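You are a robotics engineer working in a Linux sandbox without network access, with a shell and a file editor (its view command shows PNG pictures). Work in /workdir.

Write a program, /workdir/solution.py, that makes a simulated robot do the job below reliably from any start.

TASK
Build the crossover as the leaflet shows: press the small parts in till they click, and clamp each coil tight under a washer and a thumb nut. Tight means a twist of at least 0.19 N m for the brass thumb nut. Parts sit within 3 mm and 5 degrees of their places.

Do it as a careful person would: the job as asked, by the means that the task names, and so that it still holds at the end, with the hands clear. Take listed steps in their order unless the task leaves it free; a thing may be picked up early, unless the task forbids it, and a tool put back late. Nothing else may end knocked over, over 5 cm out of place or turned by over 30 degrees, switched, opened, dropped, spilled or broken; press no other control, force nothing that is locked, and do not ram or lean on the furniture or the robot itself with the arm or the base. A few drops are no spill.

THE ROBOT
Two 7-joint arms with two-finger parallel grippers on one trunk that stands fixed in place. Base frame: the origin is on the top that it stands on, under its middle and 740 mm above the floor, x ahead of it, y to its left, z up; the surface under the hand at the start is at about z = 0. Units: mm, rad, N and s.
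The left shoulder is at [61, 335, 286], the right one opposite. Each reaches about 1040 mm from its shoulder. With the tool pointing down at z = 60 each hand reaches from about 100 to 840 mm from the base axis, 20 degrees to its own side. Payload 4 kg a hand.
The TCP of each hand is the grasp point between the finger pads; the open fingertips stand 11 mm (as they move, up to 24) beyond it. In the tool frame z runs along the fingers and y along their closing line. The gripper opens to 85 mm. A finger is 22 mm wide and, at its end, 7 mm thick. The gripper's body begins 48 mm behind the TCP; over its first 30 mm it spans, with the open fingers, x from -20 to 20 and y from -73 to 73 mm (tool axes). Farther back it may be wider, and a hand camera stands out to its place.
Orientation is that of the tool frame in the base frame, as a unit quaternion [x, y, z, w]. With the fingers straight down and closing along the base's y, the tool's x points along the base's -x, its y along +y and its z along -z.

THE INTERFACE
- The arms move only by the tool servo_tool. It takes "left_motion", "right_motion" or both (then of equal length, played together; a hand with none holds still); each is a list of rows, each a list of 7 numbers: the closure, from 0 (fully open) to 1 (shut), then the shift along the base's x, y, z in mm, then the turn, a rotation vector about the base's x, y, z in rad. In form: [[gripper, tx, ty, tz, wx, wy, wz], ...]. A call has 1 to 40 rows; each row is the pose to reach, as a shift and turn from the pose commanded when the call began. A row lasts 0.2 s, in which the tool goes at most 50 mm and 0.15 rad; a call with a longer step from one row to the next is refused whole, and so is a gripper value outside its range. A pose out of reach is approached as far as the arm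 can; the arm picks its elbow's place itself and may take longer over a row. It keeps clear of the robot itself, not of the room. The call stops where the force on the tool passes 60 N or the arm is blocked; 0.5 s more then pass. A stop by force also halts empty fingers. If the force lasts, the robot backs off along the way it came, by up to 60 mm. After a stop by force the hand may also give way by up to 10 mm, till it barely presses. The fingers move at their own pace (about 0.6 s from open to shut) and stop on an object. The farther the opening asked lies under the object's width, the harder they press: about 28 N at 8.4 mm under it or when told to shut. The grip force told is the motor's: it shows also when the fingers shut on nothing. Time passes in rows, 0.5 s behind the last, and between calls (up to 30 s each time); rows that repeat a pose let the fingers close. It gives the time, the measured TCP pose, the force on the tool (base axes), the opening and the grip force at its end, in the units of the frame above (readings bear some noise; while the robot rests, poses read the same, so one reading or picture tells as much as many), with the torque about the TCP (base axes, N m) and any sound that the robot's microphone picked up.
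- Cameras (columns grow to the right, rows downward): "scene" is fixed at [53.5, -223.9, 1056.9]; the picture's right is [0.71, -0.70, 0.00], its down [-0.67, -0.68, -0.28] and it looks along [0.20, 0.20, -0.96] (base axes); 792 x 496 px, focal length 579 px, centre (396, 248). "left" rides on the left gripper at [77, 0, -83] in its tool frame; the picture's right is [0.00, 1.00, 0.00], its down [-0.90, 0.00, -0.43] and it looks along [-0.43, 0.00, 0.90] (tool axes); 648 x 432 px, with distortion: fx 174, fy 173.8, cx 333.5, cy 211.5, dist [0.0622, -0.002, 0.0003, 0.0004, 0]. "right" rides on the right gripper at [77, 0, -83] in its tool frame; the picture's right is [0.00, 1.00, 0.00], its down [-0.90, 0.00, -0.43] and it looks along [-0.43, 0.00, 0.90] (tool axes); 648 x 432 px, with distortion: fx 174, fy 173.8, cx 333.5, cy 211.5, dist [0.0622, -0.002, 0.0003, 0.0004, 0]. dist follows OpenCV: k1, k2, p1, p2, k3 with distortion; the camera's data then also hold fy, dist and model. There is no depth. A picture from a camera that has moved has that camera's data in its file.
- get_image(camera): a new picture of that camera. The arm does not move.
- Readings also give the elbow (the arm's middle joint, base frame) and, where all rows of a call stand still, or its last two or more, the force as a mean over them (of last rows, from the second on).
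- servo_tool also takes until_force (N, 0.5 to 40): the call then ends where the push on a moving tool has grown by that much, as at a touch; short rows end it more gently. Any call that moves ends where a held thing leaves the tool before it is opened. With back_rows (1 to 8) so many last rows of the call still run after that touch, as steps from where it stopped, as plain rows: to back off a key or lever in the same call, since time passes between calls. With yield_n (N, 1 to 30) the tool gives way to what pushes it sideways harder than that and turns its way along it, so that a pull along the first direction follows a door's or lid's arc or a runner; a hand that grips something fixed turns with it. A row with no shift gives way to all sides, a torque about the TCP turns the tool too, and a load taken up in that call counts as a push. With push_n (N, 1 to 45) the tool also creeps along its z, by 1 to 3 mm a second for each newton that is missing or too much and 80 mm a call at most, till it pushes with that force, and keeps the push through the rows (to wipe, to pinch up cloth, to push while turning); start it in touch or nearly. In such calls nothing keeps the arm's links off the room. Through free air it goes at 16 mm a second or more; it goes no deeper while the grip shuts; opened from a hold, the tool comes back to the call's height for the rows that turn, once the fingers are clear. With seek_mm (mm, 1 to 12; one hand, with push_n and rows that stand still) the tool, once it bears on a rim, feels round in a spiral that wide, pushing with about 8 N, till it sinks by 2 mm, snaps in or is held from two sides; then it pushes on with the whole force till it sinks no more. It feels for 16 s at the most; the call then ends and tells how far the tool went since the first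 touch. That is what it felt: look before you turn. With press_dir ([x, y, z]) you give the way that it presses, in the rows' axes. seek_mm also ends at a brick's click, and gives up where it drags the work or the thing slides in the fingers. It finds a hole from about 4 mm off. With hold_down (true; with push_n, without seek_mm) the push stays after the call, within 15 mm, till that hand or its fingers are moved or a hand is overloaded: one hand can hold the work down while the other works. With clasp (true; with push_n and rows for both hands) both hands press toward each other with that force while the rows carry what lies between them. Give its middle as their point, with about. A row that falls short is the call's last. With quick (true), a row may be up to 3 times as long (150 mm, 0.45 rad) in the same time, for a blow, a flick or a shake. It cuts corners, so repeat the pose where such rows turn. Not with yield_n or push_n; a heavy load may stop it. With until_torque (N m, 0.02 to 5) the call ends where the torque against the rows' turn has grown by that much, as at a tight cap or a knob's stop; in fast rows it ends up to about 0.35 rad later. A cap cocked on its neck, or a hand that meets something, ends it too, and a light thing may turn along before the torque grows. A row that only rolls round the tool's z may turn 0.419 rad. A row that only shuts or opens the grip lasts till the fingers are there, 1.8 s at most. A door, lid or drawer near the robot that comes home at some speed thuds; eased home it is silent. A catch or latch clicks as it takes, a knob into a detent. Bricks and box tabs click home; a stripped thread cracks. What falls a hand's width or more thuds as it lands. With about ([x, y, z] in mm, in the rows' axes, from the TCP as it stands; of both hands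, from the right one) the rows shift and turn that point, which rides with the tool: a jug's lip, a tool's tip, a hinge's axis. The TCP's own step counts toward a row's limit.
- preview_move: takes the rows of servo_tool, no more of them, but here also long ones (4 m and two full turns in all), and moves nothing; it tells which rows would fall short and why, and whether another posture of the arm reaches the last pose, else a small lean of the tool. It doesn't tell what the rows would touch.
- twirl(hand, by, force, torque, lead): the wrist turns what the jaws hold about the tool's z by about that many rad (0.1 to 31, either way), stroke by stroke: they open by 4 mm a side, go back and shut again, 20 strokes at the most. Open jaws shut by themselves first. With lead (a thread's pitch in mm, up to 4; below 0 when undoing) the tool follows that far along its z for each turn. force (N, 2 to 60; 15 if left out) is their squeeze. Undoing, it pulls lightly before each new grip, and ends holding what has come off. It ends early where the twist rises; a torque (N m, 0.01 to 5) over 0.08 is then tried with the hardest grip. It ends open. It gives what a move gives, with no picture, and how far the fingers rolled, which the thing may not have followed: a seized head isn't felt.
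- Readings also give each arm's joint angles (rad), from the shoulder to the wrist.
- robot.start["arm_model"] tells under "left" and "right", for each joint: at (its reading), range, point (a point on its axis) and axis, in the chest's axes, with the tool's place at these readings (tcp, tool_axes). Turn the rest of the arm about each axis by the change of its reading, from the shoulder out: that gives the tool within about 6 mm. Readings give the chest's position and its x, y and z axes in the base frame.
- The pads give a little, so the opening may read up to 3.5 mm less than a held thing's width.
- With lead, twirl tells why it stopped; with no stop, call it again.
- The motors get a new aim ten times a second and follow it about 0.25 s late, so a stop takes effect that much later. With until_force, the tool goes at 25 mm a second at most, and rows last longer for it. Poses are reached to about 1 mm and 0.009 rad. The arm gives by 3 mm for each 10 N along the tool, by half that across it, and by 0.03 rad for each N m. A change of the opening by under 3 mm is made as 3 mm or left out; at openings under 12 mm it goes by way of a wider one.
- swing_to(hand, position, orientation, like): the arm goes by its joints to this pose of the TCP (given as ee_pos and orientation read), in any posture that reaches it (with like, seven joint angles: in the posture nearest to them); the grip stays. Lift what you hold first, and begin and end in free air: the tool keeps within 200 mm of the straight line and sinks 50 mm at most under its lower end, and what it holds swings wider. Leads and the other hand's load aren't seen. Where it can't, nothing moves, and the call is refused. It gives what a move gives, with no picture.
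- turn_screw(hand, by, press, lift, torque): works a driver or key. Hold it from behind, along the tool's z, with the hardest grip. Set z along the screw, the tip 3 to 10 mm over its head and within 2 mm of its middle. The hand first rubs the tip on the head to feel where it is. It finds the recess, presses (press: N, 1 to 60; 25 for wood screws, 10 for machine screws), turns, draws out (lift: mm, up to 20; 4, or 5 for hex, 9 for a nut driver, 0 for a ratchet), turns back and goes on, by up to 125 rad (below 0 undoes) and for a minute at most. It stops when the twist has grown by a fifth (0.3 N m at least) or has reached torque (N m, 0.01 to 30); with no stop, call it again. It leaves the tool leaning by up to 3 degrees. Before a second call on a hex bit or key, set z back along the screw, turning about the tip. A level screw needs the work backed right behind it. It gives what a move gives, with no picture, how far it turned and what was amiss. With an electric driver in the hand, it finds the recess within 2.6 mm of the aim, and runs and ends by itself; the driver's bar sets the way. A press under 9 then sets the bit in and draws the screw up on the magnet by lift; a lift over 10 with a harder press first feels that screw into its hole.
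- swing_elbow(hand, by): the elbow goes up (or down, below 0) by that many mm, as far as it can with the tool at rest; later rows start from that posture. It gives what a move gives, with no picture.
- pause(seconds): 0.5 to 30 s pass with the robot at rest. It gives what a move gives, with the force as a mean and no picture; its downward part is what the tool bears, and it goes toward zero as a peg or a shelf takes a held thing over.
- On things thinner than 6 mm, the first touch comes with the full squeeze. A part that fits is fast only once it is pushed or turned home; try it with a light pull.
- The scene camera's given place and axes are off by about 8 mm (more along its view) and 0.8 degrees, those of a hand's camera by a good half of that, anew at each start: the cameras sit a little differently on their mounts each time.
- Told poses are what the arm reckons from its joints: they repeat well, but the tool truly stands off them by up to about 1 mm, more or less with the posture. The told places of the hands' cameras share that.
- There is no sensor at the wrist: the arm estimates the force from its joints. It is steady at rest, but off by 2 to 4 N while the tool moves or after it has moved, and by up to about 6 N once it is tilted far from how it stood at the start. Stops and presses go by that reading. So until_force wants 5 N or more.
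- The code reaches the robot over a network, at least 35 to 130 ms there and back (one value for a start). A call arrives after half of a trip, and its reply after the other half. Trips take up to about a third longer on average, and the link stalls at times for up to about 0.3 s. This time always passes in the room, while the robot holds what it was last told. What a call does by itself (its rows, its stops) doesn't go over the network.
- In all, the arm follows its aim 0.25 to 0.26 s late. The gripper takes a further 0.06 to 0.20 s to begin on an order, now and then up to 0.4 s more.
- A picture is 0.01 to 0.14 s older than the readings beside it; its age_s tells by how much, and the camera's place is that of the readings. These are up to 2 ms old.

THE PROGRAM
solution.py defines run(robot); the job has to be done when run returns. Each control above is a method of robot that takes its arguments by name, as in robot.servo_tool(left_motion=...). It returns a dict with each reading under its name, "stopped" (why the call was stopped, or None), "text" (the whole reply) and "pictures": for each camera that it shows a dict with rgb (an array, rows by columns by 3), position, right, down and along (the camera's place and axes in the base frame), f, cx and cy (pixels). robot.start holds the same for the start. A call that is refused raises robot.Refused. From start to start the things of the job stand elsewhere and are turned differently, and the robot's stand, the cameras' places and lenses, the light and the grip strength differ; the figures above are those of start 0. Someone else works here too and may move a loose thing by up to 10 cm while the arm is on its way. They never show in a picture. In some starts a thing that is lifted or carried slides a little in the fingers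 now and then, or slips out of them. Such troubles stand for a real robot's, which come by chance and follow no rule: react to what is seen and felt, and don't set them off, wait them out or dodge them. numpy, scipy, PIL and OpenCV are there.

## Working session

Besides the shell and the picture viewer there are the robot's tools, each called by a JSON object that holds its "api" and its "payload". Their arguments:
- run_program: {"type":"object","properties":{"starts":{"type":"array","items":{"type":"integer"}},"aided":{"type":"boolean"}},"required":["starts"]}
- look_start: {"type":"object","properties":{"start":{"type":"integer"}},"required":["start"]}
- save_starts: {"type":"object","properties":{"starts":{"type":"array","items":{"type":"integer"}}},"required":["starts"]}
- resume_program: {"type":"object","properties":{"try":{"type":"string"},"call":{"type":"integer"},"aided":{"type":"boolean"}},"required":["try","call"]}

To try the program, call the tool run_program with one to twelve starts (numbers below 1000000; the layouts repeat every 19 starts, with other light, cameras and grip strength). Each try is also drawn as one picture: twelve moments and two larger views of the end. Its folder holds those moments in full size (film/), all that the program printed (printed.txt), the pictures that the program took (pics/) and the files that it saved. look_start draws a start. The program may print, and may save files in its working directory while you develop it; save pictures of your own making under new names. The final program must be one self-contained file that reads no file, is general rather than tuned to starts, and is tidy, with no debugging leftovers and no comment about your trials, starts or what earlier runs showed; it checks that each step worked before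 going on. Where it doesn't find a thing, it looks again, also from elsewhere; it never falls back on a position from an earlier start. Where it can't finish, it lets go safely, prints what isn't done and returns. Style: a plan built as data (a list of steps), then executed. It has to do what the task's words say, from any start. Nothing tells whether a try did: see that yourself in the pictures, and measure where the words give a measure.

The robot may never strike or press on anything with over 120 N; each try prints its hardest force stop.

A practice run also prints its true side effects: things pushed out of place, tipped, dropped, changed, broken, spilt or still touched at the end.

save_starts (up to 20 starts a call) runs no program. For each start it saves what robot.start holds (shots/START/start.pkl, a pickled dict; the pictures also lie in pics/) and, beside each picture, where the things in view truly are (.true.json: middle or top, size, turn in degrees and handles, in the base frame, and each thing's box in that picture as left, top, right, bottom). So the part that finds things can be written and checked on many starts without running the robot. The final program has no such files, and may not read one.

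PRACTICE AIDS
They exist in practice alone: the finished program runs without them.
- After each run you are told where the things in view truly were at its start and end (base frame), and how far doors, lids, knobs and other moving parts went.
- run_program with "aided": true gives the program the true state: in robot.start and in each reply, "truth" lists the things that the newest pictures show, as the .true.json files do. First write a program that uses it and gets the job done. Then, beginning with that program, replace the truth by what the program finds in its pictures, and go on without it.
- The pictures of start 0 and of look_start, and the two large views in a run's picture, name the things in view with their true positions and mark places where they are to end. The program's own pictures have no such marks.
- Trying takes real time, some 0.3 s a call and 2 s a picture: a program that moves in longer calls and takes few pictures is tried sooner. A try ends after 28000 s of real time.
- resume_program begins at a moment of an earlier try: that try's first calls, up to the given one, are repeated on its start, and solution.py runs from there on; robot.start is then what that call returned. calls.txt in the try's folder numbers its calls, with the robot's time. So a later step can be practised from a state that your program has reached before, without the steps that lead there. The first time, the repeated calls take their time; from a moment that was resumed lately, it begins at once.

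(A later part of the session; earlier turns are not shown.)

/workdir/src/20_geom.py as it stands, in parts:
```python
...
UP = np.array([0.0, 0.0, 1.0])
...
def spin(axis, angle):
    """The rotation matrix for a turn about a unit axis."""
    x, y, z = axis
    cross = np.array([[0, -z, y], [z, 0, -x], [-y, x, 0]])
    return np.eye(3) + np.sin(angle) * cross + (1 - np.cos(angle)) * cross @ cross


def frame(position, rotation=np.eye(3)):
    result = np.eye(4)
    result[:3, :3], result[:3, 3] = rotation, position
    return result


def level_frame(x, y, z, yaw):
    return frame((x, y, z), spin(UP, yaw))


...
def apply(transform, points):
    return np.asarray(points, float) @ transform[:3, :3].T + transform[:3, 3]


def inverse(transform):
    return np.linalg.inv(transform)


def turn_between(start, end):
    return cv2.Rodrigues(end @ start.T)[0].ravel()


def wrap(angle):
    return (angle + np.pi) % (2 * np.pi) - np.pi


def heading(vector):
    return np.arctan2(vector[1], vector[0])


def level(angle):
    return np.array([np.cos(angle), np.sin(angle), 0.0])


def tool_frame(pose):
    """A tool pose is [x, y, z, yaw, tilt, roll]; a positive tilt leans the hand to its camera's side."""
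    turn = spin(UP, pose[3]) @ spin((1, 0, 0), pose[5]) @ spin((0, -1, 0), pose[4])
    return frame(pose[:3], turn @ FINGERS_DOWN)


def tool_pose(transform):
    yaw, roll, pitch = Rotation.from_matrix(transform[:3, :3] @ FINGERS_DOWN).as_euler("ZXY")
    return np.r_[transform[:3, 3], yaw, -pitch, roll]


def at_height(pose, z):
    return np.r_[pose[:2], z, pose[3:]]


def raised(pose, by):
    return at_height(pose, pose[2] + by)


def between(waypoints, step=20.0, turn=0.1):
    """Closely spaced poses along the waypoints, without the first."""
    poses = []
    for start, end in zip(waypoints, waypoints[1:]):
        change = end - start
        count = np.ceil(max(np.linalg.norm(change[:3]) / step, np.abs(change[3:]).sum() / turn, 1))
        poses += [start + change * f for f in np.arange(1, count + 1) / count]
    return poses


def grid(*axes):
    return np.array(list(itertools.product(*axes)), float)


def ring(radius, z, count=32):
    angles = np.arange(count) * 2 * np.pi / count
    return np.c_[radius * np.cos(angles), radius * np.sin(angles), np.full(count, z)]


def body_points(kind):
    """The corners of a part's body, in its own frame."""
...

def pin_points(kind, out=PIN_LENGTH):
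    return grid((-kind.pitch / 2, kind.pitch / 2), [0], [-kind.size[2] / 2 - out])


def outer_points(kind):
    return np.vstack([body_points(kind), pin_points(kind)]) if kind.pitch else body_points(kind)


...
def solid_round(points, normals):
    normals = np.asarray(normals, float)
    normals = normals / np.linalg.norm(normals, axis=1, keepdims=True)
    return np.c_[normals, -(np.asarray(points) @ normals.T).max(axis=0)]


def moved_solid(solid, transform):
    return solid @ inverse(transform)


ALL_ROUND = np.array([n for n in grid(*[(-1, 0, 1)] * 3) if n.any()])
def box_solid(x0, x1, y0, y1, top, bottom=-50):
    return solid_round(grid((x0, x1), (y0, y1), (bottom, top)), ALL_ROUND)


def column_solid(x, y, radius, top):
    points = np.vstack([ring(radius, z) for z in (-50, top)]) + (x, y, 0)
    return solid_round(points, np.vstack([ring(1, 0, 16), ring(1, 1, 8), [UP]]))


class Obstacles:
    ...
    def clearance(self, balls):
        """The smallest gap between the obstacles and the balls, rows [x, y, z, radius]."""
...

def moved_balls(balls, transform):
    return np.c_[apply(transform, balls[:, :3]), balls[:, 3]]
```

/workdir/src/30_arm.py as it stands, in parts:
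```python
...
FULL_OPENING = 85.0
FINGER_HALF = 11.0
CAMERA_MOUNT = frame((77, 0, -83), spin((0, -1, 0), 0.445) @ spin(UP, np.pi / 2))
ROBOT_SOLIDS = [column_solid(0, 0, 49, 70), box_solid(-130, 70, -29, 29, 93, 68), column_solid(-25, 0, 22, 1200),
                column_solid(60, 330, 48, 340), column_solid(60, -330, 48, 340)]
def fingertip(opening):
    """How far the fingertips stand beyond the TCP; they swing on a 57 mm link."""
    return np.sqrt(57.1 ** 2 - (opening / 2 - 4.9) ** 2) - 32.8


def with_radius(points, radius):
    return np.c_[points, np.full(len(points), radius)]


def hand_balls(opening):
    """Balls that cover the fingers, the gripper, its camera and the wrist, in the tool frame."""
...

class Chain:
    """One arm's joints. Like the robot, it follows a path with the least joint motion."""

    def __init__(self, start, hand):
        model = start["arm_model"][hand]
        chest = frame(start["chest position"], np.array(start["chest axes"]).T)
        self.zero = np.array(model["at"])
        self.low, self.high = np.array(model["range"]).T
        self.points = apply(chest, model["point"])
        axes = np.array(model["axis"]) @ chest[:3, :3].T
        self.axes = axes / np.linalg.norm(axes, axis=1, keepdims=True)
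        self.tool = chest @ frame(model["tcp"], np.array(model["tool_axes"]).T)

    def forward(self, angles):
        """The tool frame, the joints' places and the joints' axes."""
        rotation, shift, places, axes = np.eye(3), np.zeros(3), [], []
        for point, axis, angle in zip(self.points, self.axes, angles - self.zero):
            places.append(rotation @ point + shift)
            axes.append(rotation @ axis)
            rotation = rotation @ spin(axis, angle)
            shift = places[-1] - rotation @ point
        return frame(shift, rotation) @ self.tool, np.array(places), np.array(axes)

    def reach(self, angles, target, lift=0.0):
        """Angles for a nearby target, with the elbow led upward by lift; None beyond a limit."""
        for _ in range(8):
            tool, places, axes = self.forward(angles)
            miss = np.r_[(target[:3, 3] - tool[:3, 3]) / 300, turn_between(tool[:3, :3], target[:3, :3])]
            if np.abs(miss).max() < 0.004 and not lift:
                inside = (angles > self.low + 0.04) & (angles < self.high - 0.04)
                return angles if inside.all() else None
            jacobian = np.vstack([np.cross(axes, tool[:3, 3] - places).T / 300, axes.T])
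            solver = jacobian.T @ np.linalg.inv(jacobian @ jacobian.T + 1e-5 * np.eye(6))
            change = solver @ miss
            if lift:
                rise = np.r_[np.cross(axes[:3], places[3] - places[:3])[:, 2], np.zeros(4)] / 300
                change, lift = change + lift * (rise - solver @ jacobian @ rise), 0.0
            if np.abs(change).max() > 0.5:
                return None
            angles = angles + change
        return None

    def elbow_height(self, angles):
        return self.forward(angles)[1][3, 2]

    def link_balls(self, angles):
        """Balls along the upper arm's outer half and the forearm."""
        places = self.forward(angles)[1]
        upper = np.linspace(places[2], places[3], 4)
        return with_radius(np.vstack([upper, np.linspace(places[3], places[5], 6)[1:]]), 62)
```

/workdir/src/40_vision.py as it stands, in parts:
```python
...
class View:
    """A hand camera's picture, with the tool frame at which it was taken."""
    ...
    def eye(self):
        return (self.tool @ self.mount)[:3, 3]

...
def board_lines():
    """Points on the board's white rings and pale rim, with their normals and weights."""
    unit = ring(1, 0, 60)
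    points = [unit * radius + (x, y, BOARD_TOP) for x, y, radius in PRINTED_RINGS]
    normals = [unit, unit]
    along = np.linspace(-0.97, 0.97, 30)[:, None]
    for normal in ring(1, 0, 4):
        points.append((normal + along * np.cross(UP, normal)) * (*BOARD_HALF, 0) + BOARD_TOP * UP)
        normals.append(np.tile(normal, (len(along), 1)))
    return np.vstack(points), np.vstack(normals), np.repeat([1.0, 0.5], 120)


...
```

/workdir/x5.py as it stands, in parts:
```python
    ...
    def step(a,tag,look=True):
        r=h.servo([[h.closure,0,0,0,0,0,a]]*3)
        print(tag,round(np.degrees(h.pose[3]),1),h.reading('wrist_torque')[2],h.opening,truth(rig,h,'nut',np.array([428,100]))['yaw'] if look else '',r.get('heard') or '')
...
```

View /workdir/v/a.png

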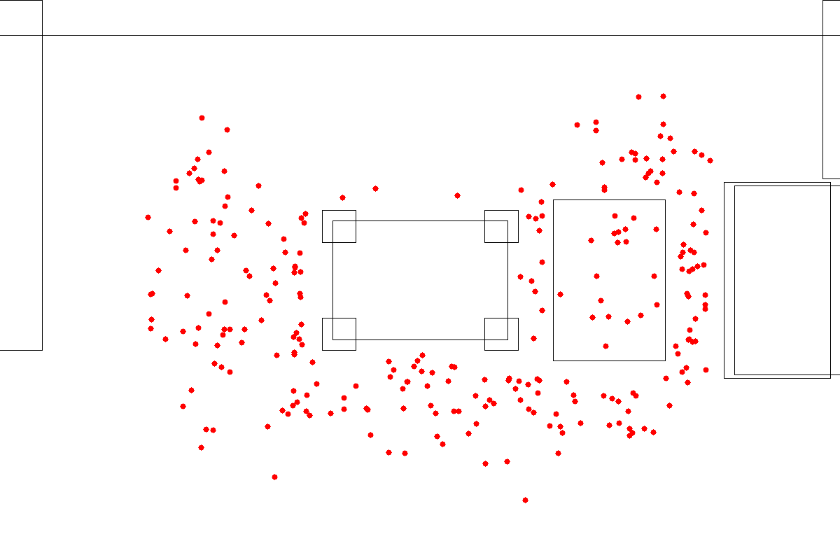

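View /workdir/v/b.png

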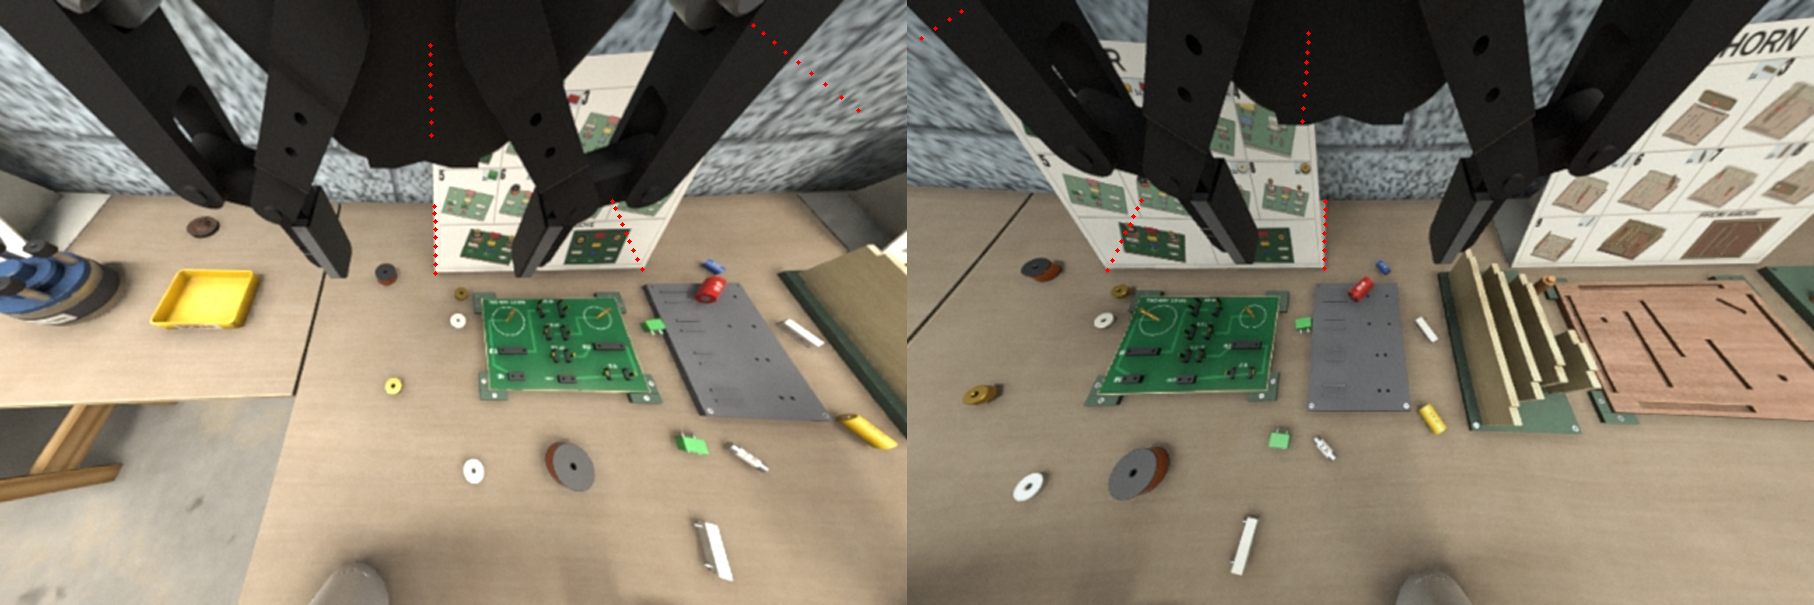

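```bash
cd /workdir && cat > src/10_job.py <<'E'
# ---------------------------------------------------------------- the job

# A part's own frame: x along it, z up as it sits on the board, the origin in its body's middle.
# grip is how far the fingertips stay above its underside; pitch is the spacing of its pins.
Kind = namedtuple("Kind", "name shape size colour grip pitch")
BLUE = Kind("blue capacitor", "tube", (30, 16, 16), "blue", 5, 0)
YELLOW = Kind("yellow capacitor", "tube", (38, 20, 20), "yellow", 7, 0)
RED = Kind("red capacitor", "tube", (46, 26, 26), "red", 9, 0)
FUSE = Kind("fuse", "tube", (38, 12, 12), "white", 3, 0)
RESISTOR = Kind("resistor", "block", (48, 13, 13), "white", 1.8, 36)
PLUG = Kind("terminal plug", "block", (27, 15, 18), "green", 1.8, 14)
LARGE_COIL = Kind("large coil", "disc", (54, 54, 26), "coil", 9, 0)
SMALL_COIL = Kind("small coil", "disc", (42, 42, 20), "coil", 6, 0)
WASHER = Kind("washer", "disc", (28, 28, 8), "white", 1.8, 0)
NUT = Kind("thumb nut", "disc", (26, 26, 15), "brass", 4, 0)
PIN_LENGTH = 8
THREAD_PITCH = 1.0
NUT_TORQUE = 0.3

# The leaflet's steps. A seat is the middle of the fitted part in the board's frame: x to the
# right as the print reads, y away from the reader, z above the bench.
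Step = namedtuple("Step", "action kind fitting seat")
PLAN = [
    Step("clip_in", BLUE, "3.3 uF", (0, -29, 24)),
    Step("clip_in", YELLOW, "6.8 uF", (0, 12, 26)),
    Step("clip_in", RED, "15 uF", (0, 58, 29)),
    Step("plug_in", RESISTOR, "R1", (-80, -21, 27.5)),
    Step("plug_in", RESISTOR, "R2", (82, -12, 27.5)),
    Step("clip_in", FUSE, "2 A", (82, -60, 22)),
    Step("plug_in", PLUG, "IN", (-80, -64, 30)),
    Step("plug_in", PLUG, "OUT", (0, -67, 30)),
    Step("slide_on", LARGE_COIL, "left stud", (-80, 38, 25)),
    Step("slide_on", SMALL_COIL, "right stud", (82, 44, 22)),
    Step("slide_on", WASHER, "left stud", (-80, 38, 42)),
    Step("slide_on", WASHER, "right stud", (82, 44, 36)),
    Step("screw_on", NUT, "left stud", (-80, 38, 53.5)),
    Step("screw_on", NUT, "right stud", (82, 44, 47.5)),
]

# The board's drawing, and the fixed things of its bench, in the board's frame.
BOARD_TOP = 12
BOARD_HALF = (124.3, 84.3)
PRINTED_RINGS = [(-79.3, 37.45, 28.3), (81.35, 43.5, 22.4)]
FITTING_TOPS = {"3.3 uF": 27, "6.8 uF": 28, "15 uF": 31, "2 A": 27, "R1": 21, "R2": 21, "IN": 21, "OUT": 21,
                "left stud": 53, "right stud": 47}
PLATE = (190, 350, -115, 115, 12)
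BENCH_BOXES = [  # x from, x to, y from, y to, top
    (-125, 125, -85, 85, BOARD_TOP),
    (-140, -92, -100, -54, 9), (92, 140, -100, -54, 9),
    (-140, -92, 54, 100, 9), (92, 140, 54, 100, 9),
    PLATE,
    (434, 586, -140, 140, 12), (449, 600, -135, 135, 96),  # the next job's rack and its boards
    (575, 1500, 145, 400, 280), (620, 1500, -130, 145, 40),
    (-900, -540, -100, 400, 60),
    (-3000, 3000, 350, 1000, 3000),  # the wall
]
WORK_AREA = (-520, 450, -420, 345)
LEAFLET_PROFILE = [(-96.5, 0), (38, 265), (66, 265), (96.5, 0)]
LEAFLET_HALF = 210

E
python3 - <<'E'
s=open('/workdir/src/30_arm.py').read()
a=s.index('class Chain')
s=s[:a]+'''class Chain:
    """One arm's joints. Like the robot, it follows a path with the least joint motion."""

    def __init__(self, start, hand):
        model = start["arm_model"][hand]
        chest = frame(start["chest position"], np.array(start["chest axes"]).T)
        self.zero = np.array(model["at"])
        self.low, self.high = np.array(model["range"]).T
        self.points = np.c_[apply(chest, model["point"]), np.ones(7)]
        axes = np.array(model["axis"]) @ chest[:3, :3].T
        self.axes = axes / np.linalg.norm(axes, axis=1, keepdims=True)
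        self.twists = np.zeros((7, 4, 4))
        self.twists[:, :3, :3] = np.cross(np.eye(3), self.axes[:, None])
        self.twists[:, :3, 3] = np.cross(self.points[:, :3], self.axes)
        self.tool = chest @ frame(model["tcp"], np.array(model["tool_axes"]).T)

    def forward(self, angles):
        """The tool frame, the joints' places and the joints' axes."""
        turns = (angles - self.zero)[:, None, None]
        links = np.eye(4) + np.sin(turns) * self.twists + (1 - np.cos(turns)) * (self.twists @ self.twists)
        links = np.array(list(itertools.accumulate(links, np.matmul)))
        places = (links @ self.points[..., None])[:, :3, 0]
        return links[-1] @ self.tool, places, (links[:, :3, :3] @ self.axes[..., None])[..., 0]

    def reach(self, angles, target):
        """The angles for a nearby tool frame; None near a joint's limit or the stretched arm."""
        for _ in range(8):
            tool, places, axes = self.forward(angles)
            miss = np.concatenate([(target[:3, 3] - tool[:3, 3]) / 300, turn_between(tool[:3, :3], target[:3, :3])])
            if np.abs(miss).max() < 0.004:
                inside = (angles > self.low + 0.06) & (angles < self.high - 0.06)
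                return angles if inside.all() and abs(angles[3]) > 0.35 else None
            jacobian = np.hstack([np.cross(axes, tool[:3, 3] - places) / 300, axes])
            change = jacobian @ np.linalg.solve(jacobian.T @ jacobian + 1e-5 * np.eye(6), miss)
            if np.abs(change).max() > 0.5:
                return None
            angles = angles + change
        return None

    def elbow_slack(self, angles):
        """How far the elbow could rise with the tool at rest."""
        shoulder, elbow, wrist = self.forward(angles)[1][[1, 3, 5]]
        axis = unit(wrist - shoulder)
        arm = elbow - shoulder - axis * (axis @ (elbow - shoulder))
        return np.linalg.norm(arm) * np.hypot(*axis[:2]) - arm[2]

    def link_balls(self, angles):
        """Balls along the upper arm's outer half and the forearm."""
        places = self.forward(angles)[1]
        shares = np.linspace(0, 1, 5)[:, None]
        return with_radius(np.vstack([places[a] + shares * (places[b] - places[a]) for a, b in ((2, 3), (3, 5))]), 62)

'''
open('/workdir/src/30_arm.py','w').write(s)
s=open('/workdir/src/20_geom.py').read()
s=s.replace('''def heading(vector):''','''def unit(vector):
    return vector / np.linalg.norm(vector, axis=-1, keepdims=True)


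def heading(vector):''')
s=s.replace('''def between(waypoints, step=20.0, turn=0.1):
    """Closely spaced poses along the waypoints, without the first."""
    poses = []
    for start, end in zip(waypoints, waypoints[1:]):
        change = end - start
        count = np.ceil(max(np.linalg.norm(change[:3]) / step, np.abs(change[3:]).sum() / turn, 1))
        poses += [start + change * f for f in np.arange(1, count + 1) / count]
    return poses
''','''def backed(pose, by):
    return np.r_[pose[:3] - by * tool_frame(pose)[:3, 2], pose[3:]]


def facing_like(pose, other):
    """The same pose, with its yaw told within half a turn of the other's."""
    return np.r_[pose[:3], other[3] + wrap(pose[3] - other[3]), pose[4:]]


def between(waypoints, step=22.0, turn=0.13):
    """Closely spaced poses along the waypoints, without the first."""
    poses = []
    for start, end in zip(waypoints, waypoints[1:]):
        change = end - start
        count = np.ceil(max(np.linalg.norm(change[:3]) / step, np.linalg.norm(change[3:]) / turn, 1))
        poses += [start + change * f for f in np.arange(1, count + 1) / count]
    return poses
''')
s=s.replace('''    normals = np.asarray(normals, float)
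    normals = normals / np.linalg.norm(normals, axis=1, keepdims=True)
''','''    normals = unit(np.asarray(normals, float))
''')
s=s.replace('''def pin_points(kind, out=PIN_LENGTH):''','''def symmetries(kind):
    """The turns after which a part is the same again."""
    if kind.shape == "disc":
        flips = (0,) if kind == NUT else (0, 2)
        turns = grid(flips, np.arange(16) / 4)
    else:
        turns = grid(range(4) if kind.shape == "tube" else [0], (0, 2))
    return [frame((0, 0, 0), spin(UP, b) @ spin((1, 0, 0), a)) for a, b in turns * np.pi / 2]


def pin_points(kind, out=PIN_LENGTH):''')
s=s.replace('''def moved_balls(balls''','''def with_radius(points, radius):
    return np.c_[points, np.full(len(points), radius)]


def moved_balls(balls''')
open('/workdir/src/20_geom.py','w').write(s)
s=open('/workdir/src/30_arm.py').read()
s=s.replace('''def with_radius(points, radius):
    return np.c_[points, np.full(len(points), radius)]


''','')
open('/workdir/src/30_arm.py','w').write(s)
s=open('/workdir/src/40_vision.py').read()
s=s.replace('''    unit = ring(1, 0, 60)
    points = [unit * radius + (x, y, BOARD_TOP) for x, y, radius in PRINTED_RINGS]
    normals = [unit, unit]''','''    circle = ring(1, 0, 60)
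    points = [circle * radius + (x, y, BOARD_TOP) for x, y, radius in PRINTED_RINGS]
    normals = [circle, circle]''')
open('/workdir/src/40_vision.py','w').write(s)
E
cat > src/50_hand.py <<'E'
# ---------------------------------------------------------------- driving a hand


class Trouble(Exception):
    """Something didn't work this time; the step may be tried again."""


class Hand:
    """One arm with its gripper and camera. The rig holds the newest readings."""

    def __init__(self, rig, name):
        self.rig, self.name = rig, name
        self.side = 1 if name == "left" else -1
        self.chain = Chain(rig.readings, name)
        self.aim_opening(self.opening)
        self.mount = CAMERA_MOUNT
        self.board = None    # the board's frame as this arm reckons it
        self.part = None     # what it holds
        self.held = None     # that part's frame in the tool frame
        self.parked = False
        self.parked_balls = None

    def reading(self, what):
        return self.rig.readings[f"{self.name}_{what}"]

    @property
    def tool(self):
        return frame(self.reading("ee_pos"), Rotation.from_quat(self.reading("orientation")).as_matrix())

    @property
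    def pose(self):
        return tool_pose(self.tool)

    @property
    def angles(self):
        return np.array(self.reading("joint angles"))

    @property
    def opening(self):
        return self.reading("grip_width")

    @property
    def other(self):
        return next(hand for hand in self.rig.hands if hand is not self)

    def balls(self):
        return np.vstack([self.chain.link_balls(self.angles), moved_balls(hand_balls(self.opening), self.tool)])

    def look(self):
        picture = self.rig.robot.get_image(camera=self.name)["pictures"][self.name]
        return View(picture, self.tool[:3, 3], self.opening, self.mount)

    def servo(self, poses, **options):
        start, rows = self.tool, []
        for pose in poses:
            turn = turn_between(start[:3, :3], tool_frame(pose)[:3, :3])
            rows.append([self.closure, *map(float, pose[:3] - start[:3, 3]), *map(float, turn)])
        self.parked = False
        return self.rig.call("servo_tool", **{f"{self.name}_motion": rows}, **options)

    def drive(self, waypoints, step=22.0):
        """Goes along the waypoints through free air, with a short rest at each corner."""
        poses = []
        for leg in zip(waypoints, waypoints[1:]):
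            poses += between(leg, step) + [leg[1]]
        for first in range(0, len(poses) - 1, 22):
            reply = self.servo(poses[:-1][first:first + 22])
            if reply["stopped"]:
                raise Trouble(f"the {self.name} hand stopped: {reply['stopped']}")
        if np.linalg.norm(self.pose[:3] - poses[-1][:3]) > 4:
            raise Trouble(f"the {self.name} hand fell short")

    def go(self, pose, step=22.0):
        self.drive([self.pose, facing_like(pose, self.pose)], step)

    def settle(self, pose):
        """Goes to a nearby pose and takes out what the motors leave over."""
        for _ in range(4):
            self.go(pose, 8.0)
            if np.linalg.norm(self.pose[:2] - pose[:2]) < 0.35:
                break

    def feel_to(self, pose, force=10, step=4.0):
        """Goes to a nearby pose but stops at a touch; tells whether it touched."""
        poses = between([self.pose, facing_like(pose, self.pose)], step)
        for first in range(0, len(poses), 40):
            if self.servo(poses[first:first + 40], until_force=force)["stopped"]:
                return True
        return False

    def aim_opening(self, opening):
        """Sets the opening that the next rows ask for."""
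        self.closure = float(np.clip(1 - opening / FULL_OPENING, 0, 1))

    def set_opening(self, opening):
        self.aim_opening(opening)
        self.servo([self.pose])

    def lift_elbow(self):
        slack = self.chain.elbow_slack(self.angles)
        if slack > 25 and abs(self.angles[6]) < 2.4:
            self.rig.call("swing_elbow", hand=self.name, by=float(slack))


class Rig:
    def __init__(self, robot):
        self.robot, self.readings = robot, robot.start
        self.sounds = []
        self.hands = [Hand(self, name) for name in ("left", "right")]

    def call(self, control, **arguments):
        try:
            self.readings = getattr(self.robot, control)(**arguments)
        except self.robot.Refused as refusal:
            raise Trouble(f"{control} was refused: {refusal}") from None
        self.sounds.append(str(self.readings.get("heard", "")))
        return self.readings

    def heard(self, *words):
        """Whether such a sound came since the sounds were last cleared."""
        return any(word in sound for word in words for sound in self.sounds)

E
cat > src/55_world.py <<'E'
# ---------------------------------------------------------------- the bench and its parts

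PART_NORMALS = np.vstack([ALL_ROUND, spin(UP, np.pi / 8).dot(ring(1, 0, 8).T).T])


class Part:
    def __init__(self, kind, place):
        self.kind, self.place = kind, place
        self.fitting = None

    @property
    def middle(self):
        return self.place[:3, 3]

    def solid(self):
        return moved_solid(solid_round(outer_points(self.kind), PART_NORMALS), self.place)


def part_balls(kind):
    points = outer_points(kind)
    points = points if kind.shape == "block" else points[::3]
    return np.vstack([with_radius(points, 0), with_radius(points * (0, 1, 1), 0), [0, 0, 0, min(kind.size) / 2]])


def leaflet_points(leaflet, half=LEAFLET_HALF):
    return apply(leaflet, [(x, y, z) for x in (-half, half) for y, z in LEAFLET_PROFILE])


def fitting_solid(step):
    (x, y, _), top = step.seat, FITTING_TOPS[step.fitting]
    if step.kind.shape == "disc":
        return column_solid(x, y, 3.5, top)
    length, width = np.array(step.kind.size[:2]) / 2 + (4 if step.kind.shape == "tube" else 0)
    return box_solid(x - length, x + length, y - width, y + width, top)


class World:
    """What is known of the bench. Till the leaflet is measured, it gets all the room it may take."""

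    def __init__(self, board):
        self.board, self.parts = board, []
        self.leaflet, self.leaflet_half = board @ frame((0, 195, 0)), LEAFLET_HALF + 100
        self.fixed = ROBOT_SOLIDS + [moved_solid(box_solid(*box), board) for box in BENCH_BOXES]
        self.fittings = {step.fitting: moved_solid(fitting_solid(step), board) for step in PLAN}

    def loose(self, kind=None):
        return [part for part in self.parts if part.fitting is None and kind in (None, part.kind)]

    def solids(self, without=None, fitting=""):
        """Everything but the bench top; a part, or a fitting with what is on it, may be left out."""
        face = (0, LEAFLET_PROFILE[0][1] - LEAFLET_PROFILE[1][1], LEAFLET_PROFILE[1][0] - LEAFLET_PROFILE[0][0])
        normals = np.vstack([ALL_ROUND, grid((-200, 0, 200), [0], [0]) + face]) @ self.leaflet[:3, :3].T
        return (self.fixed + [solid_round(leaflet_points(self.leaflet, self.leaflet_half), normals)]
                + [solid for name, solid in self.fittings.items() if name != fitting]
                + [part.solid() for part in self.parts if part is not without and part.fitting != fitting])

    def support(self, point):
        """The height of the bench, or of the board or plate on it, under a point."""
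        x, y = apply(inverse(self.board), point)[:2]
        return max([top for x0, x1, y0, y1, top in BENCH_BOXES[:6] if x0 < x < x1 and y0 < y < y1], default=0)

E
cat > src/60_plan.py <<'E'
# ---------------------------------------------------------------- planning

Route = namedtuple("Route", "waypoints angles")
Grasp = namedtuple("Grasp", "pose width opening rank")
Move = namedtuple("Move", "hand part grasp rest")   # rest: where it is laid down first, if at all
HOVER = 36
GRASP_TILTS = (0, -0.3, 0.3, -0.6, 0.6, -0.8, 0.75, -0.92, -1.04)
BENCH_TOP = np.array([[0.0, 0.0, 1.0, 0.0]])


class Space:
    """The room that one hand has among some obstacles, with a given opening and load."""

    def __init__(self, hand, obstacles, opening, kind=None, held=None):
        self.hand, self.obstacles = hand, obstacles
        self.balls = hand_balls(opening)
        if kind is not None:
            self.balls = np.vstack([self.balls, moved_balls(part_balls(kind), held)])

    def gap(self, pose):
        return self.obstacles.clearance(moved_balls(self.balls, tool_frame(pose)))

    def clear(self, poses, margin):
        return all(self.gap(pose) >= margin for pose in poses[len(poses) // 2::-1] + poses[len(poses) // 2 + 1:])

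    def follow(self, angles, poses):
        """The joint angles after these poses; None if the arm can't take them or comes too near."""
        chain = self.hand.chain
        for index, pose in enumerate(poses):
            angles = chain.reach(angles, tool_frame(pose))
            if angles is None or index % 2 == 0 and self.obstacles.clearance(chain.link_balls(angles)) < 10:
                return None
        return angles

    def route(self, start, angles, goal):
        """The lowest way that is free and in reach, either way round; None if there is none."""
        margin = min(10, self.gap(start) - 1, self.gap(goal) - 1)
        near = facing_like(goal, start)
        far = near - (0, 0, 0, np.copysign(2 * np.pi, near[3] - start[3]), 0, 0)
        ends = [end for end in (near, far) if abs(angles[6] - (end[3] - start[3])) < 4.6]
        hub = np.array([330, 100 * self.hand.side])
        for by_hub, height, back, end in itertools.product((0, 1), (0, 105, 150, 230, 335), (0, 70), ends):
            first, last = (backed(pose, back) for pose in (start, end))
            high = [at_height(pose, max(height, first[2], last[2])) for pose in (first, last)]
            middle = [np.r_[hub, (high[0][2:] + high[1][2:]) / 2]] * by_hub
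            waypoints = [start]
            for pose in (first, high[0], *middle, high[1], last, end):
                waypoints += [pose] if np.abs(pose - waypoints[-1]).max() > 0.01 else []
            poses = between(waypoints + [end])
            after = self.follow(angles, poses) if self.clear(poses, margin) else None
            if after is not None:
                return Route(waypoints + [end] * (len(waypoints) == 1), after)
        return None


def in_reach(hand, pose):
    """A quick test with the elbow up: can the elbow and the wrist bend as this pose needs?"""
    tool = tool_frame(pose)
    shoulder, upper, fore = hand.chain.points[1, :3], 421, 314
    way = tool[:3, 3] - 290 * tool[:3, 2] - shoulder
    span, axis = np.linalg.norm(way), unit(way)
    if not 245 < span < 720:
        return False
    along = (upper ** 2 - fore ** 2 + span ** 2) / (2 * span)
    elbow = along * axis + np.sqrt(upper ** 2 - along ** 2) * unit(UP - axis * axis[2])
    return unit(way - elbow) @ tool[:3, 2] > np.cos(2.1)


def grip_lines(kind):
    """The lines along which the jaws may close on a part, in its frame, with its width there."""
    if kind.shape == "disc":
        return [(axis, kind.size[0]) for axis in ring(1, 0, 16)[:8]] + [(UP, kind.size[2])]
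    return list(zip(np.eye(3), kind.size))[:2 if kind == PLUG else 3]


def grasp_poses(part):
    """Each way to set the pads on a part as it lies, as the tool's pose and the part's width."""
    kind, rotation = part.kind, part.place[:3, :3]
    heights = apply(part.place, body_points(kind))[:, 2]
    round_axis = {"tube": rotation[:, 0], "disc": rotation[:, 2], "block": UP}[kind.shape]
    for line, width in grip_lines(kind):
        closing = rotation @ line
        if abs(closing[2]) > 0.45:
            continue
        curved = abs(round_axis[2]) < 0.7 and abs(round_axis @ closing) < 0.5
        usual = max(heights.min() + 1.8, heights.max() - min(kind.size) + kind.grip)
        lows = [part.middle[2] - kind.size[1] / 2 + kind.grip] if curved else [usual, part.middle[2]]
        for sign, tilt, low in itertools.product((1, -1), GRASP_TILTS, lows):
            pose = np.r_[0, 0, 0, heading(sign * closing) - np.pi / 2, tilt, np.arcsin(sign * closing[2])]
            tool = tool_frame(pose)
            tips = apply(tool, grid((-FINGER_HALF, FINGER_HALF), (-width / 2, width / 2), [fingertip(width)]))
            low = max(low - curved * 2 * FINGER_HALF * abs(np.sin(tilt)), heights.min() + 1.8)
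            ahead = tips.mean(axis=0) + level(pose[3]) * FINGER_HALF * np.cos(tilt) * tilt * 0.95
            pose[:3] = np.r_[part.middle[:2] - ahead[:2], low - tips[:, 2].min()]
            if low < heights.max() - 4.5:
                yield pose, width, 2.0 * (low > max(usual, lows[0]) + 0.1) + abs(tilt) * (1 + 2 * curved)


def grasp_gap(hand, obstacles, pose, width, opening):
    """The room round the hand as it comes down open and as it shuts."""
    gaps = [Space(hand, obstacles, opening).gap(raised(pose, up)) for up in (0, HOVER / 2, HOVER)]
    return min(gaps + [Space(hand, obstacles, width).gap(pose)])


def tool_poses_at(place, kind, held, tilts):
    """The tool's poses that bring a held part to a place, with the hand level and tilted within limits."""
    poses = []
    for symmetry in symmetries(kind):
        tool = place @ symmetry @ inverse(held)
        if tool[2, 2] < -0.3 and abs(tool[2, 1]) < 0.06:
            poses.append(tool_pose(tool))
    return [pose for pose in poses if tilts[0] <= pose[4] <= tilts[1]]


def seat_poses(step, board, held):
    if step.kind.shape == "tube" and abs(held[1, 0]) > 0.5 or step.kind.pitch and abs(held[1, 2]) > 0.5:
        return []
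    tilts = (-0.1, 0.72) if step.kind.pitch else (-0.07, 0.07)
    return tool_poses_at(board @ frame(step.seat), step.kind, held, tilts)


def seat_hover(step):
    """How far over its seat a part clears the fitting."""
    lowest = step.seat[2] + outer_points(step.kind)[:, 2].min()
    return FITTING_TOPS[step.fitting] + 7 - lowest


def resting_place(kind, x, y, yaw):
    if kind.shape == "block":
        return level_frame(x, y, kind.size[1] / 2, yaw) @ frame((0, 0, 0), spin((1, 0, 0), np.pi / 2))
    return level_frame(x, y, kind.size[2] / 2, yaw)


class Planner:
    """Chooses the hand, the grasp and, for a part that lies awkwardly, a better place to lay it."""

    def __init__(self, rig, world):
        self.rig, self.world = rig, world

    def obstacles(self, hand, without=None, fitting="", bench=True):
        """The other hand counts where it is parked, since it goes there first."""
        other = hand.other.balls() if hand.other.parked_balls is None else hand.other.parked_balls
        return Obstacles(self.world.solids(without, fitting) + [BENCH_TOP] * bench, other)

    def grasps(self, hand, part, without, wanted):
        """The wanted grasps that are in reach and have room, the best first."""
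        obstacles, found = self.obstacles(hand, without, bench=False), []
        for pose, width, cost in grasp_poses(part):
            if not in_reach(hand, pose) or not wanted(inverse(tool_frame(pose)) @ part.place):
                continue
            balls = moved_balls(hand_balls(width), tool_frame(pose))
            if (balls[:, 2] - balls[:, 3] * 1.1).min() < 1:
                continue
            gap, play = max((min(grasp_gap(hand, obstacles, pose, width, width + play), play / 2), play)
                            for play in (14, 10, 7))
            if gap > 1.2:
                turn = abs(wrap(pose[3] - hand.pose[3]))
                found.append(Grasp(pose, width, width + play, min(gap, 5) - cost - 0.1 * turn))
        return sorted(found, key=lambda grasp: -grasp.rank)

    def delivery(self, hand, part, held, width, start, angles, goals, hover, fitting=""):
        """The first goal to which the held part can be carried and lowered, with the route to above it."""
        carrying = Space(hand, self.obstacles(hand, part), width, part.kind, held)
        leaving = Space(hand, self.obstacles(hand, part, fitting), width + 8)
        for goal in sorted(goals, key=lambda goal: abs(wrap(goal[3] - start[3]))):
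            if not in_reach(hand, goal) or min(leaving.gap(goal), carrying.gap(raised(goal, hover)) - 2) < 1:
                continue
            route = carrying.route(start, angles, raised(goal, hover))
            if route:
                end = route.waypoints[-1]
                angles_down = leaving.follow(route.angles, between([end, raised(end, -hover - 5)]))
                if angles_down is not None:
                    return goal, route
        return None

    def can_move(self, hand, part, without, grasp, goals, hover, fitting=""):
        """Whether this hand gets from where it is to the grasp, and with the part on to a goal."""
        obstacles = Obstacles(self.world.solids(without) + [part.solid(), BENCH_TOP], self.obstacles(hand).balls)
        space = Space(hand, obstacles, grasp.opening)
        route = space.route(hand.pose, hand.angles, raised(grasp.pose, HOVER))
        if route is None:
            return False
        above = route.waypoints[-1]
        angles = space.follow(route.angles, between([above, raised(above, -HOVER), above]))
        held = inverse(tool_frame(grasp.pose)) @ part.place
        return angles is not None and self.delivery(
            hand, without, held, grasp.width, above, angles, goals(held), hover, fitting) is not None

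    def hands_for(self, part):
        return sorted(self.rig.hands, key=lambda hand: 60 * hand.parked - hand.side * part.middle[1])

    def direct_move(self, step, part, without, least_rank, tries=4):
        for hand in self.hands_for(part):
            def goals(held):
                return [pose for pose in seat_poses(step, hand.board, held) if in_reach(hand, pose)]

            for grasp in self.grasps(hand, part, without, goals)[:tries]:
                if grasp.rank >= least_rank and self.can_move(
                        hand, part, without, grasp, goals, seat_hover(step), step.fitting):
                    return Move(hand, part, grasp, None)
        return None

    def free_places(self, part):
        """Places on the bare bench with room round them, the nearest first."""
        spots = apply(self.world.board, grid(np.arange(-360, 361, 40), np.arange(-330, 91, 40), [12]))
        obstacles = Obstacles(self.world.solids(part))
        spots = [spot for spot in spots if obstacles.clearance(np.r_[spot, 0][None]) > part.kind.size[0] / 2 + 24]
        spots.sort(key=lambda spot: np.linalg.norm(spot - part.middle) + 0.5 * np.linalg.norm(spot - (220, 0, 0)))
        yaws = {"disc": 1, "tube": 2, "block": 12}[part.kind.shape]
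        turn = np.pi / 2 if part.kind.shape == "tube" else np.pi / 6
        return [resting_place(part.kind, *spot[:2], k * turn) for spot in spots for k in range(yaws)]

    def resting_move(self, step, part):
        grasps = [(hand, grasp) for hand in self.hands_for(part)
                  for grasp in self.grasps(hand, part, part, lambda held: True)[:12]]
        grasps.sort(key=lambda pair: -pair[1].rank)
        places = (place for place in self.free_places(part)
                  if grasps and self.direct_move(step, Part(part.kind, place), part, 3, tries=2))
        for place in itertools.islice(places, 6):
            for hand, grasp in grasps:
                def goals(held):
                    return [pose for pose in tool_poses_at(place, part.kind, held, (-1.1, 0.8)) if in_reach(hand, pose)]

                if goals(inverse(tool_frame(grasp.pose)) @ part.place) and self.can_move(
                        hand, part, part, grasp, goals, HOVER):
                    return Move(hand, part, grasp, place)
        return None

    def choose(self, step):
        parts = sorted(self.world.loose(step.kind),
                       key=lambda part: np.linalg.norm(part.middle - apply(self.world.board, step.seat)))
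        ways = [lambda part: self.direct_move(step, part, part, 1.5),
                lambda part: self.resting_move(step, part),
                lambda part: self.direct_move(step, part, part, -5)]
        for way, part in itertools.product(ways, parts):
            move = way(part)
            if move:
                return move
        raise Trouble(f"there is no safe way to take the {step.kind.name}")

E
```

```text
(no output)
```

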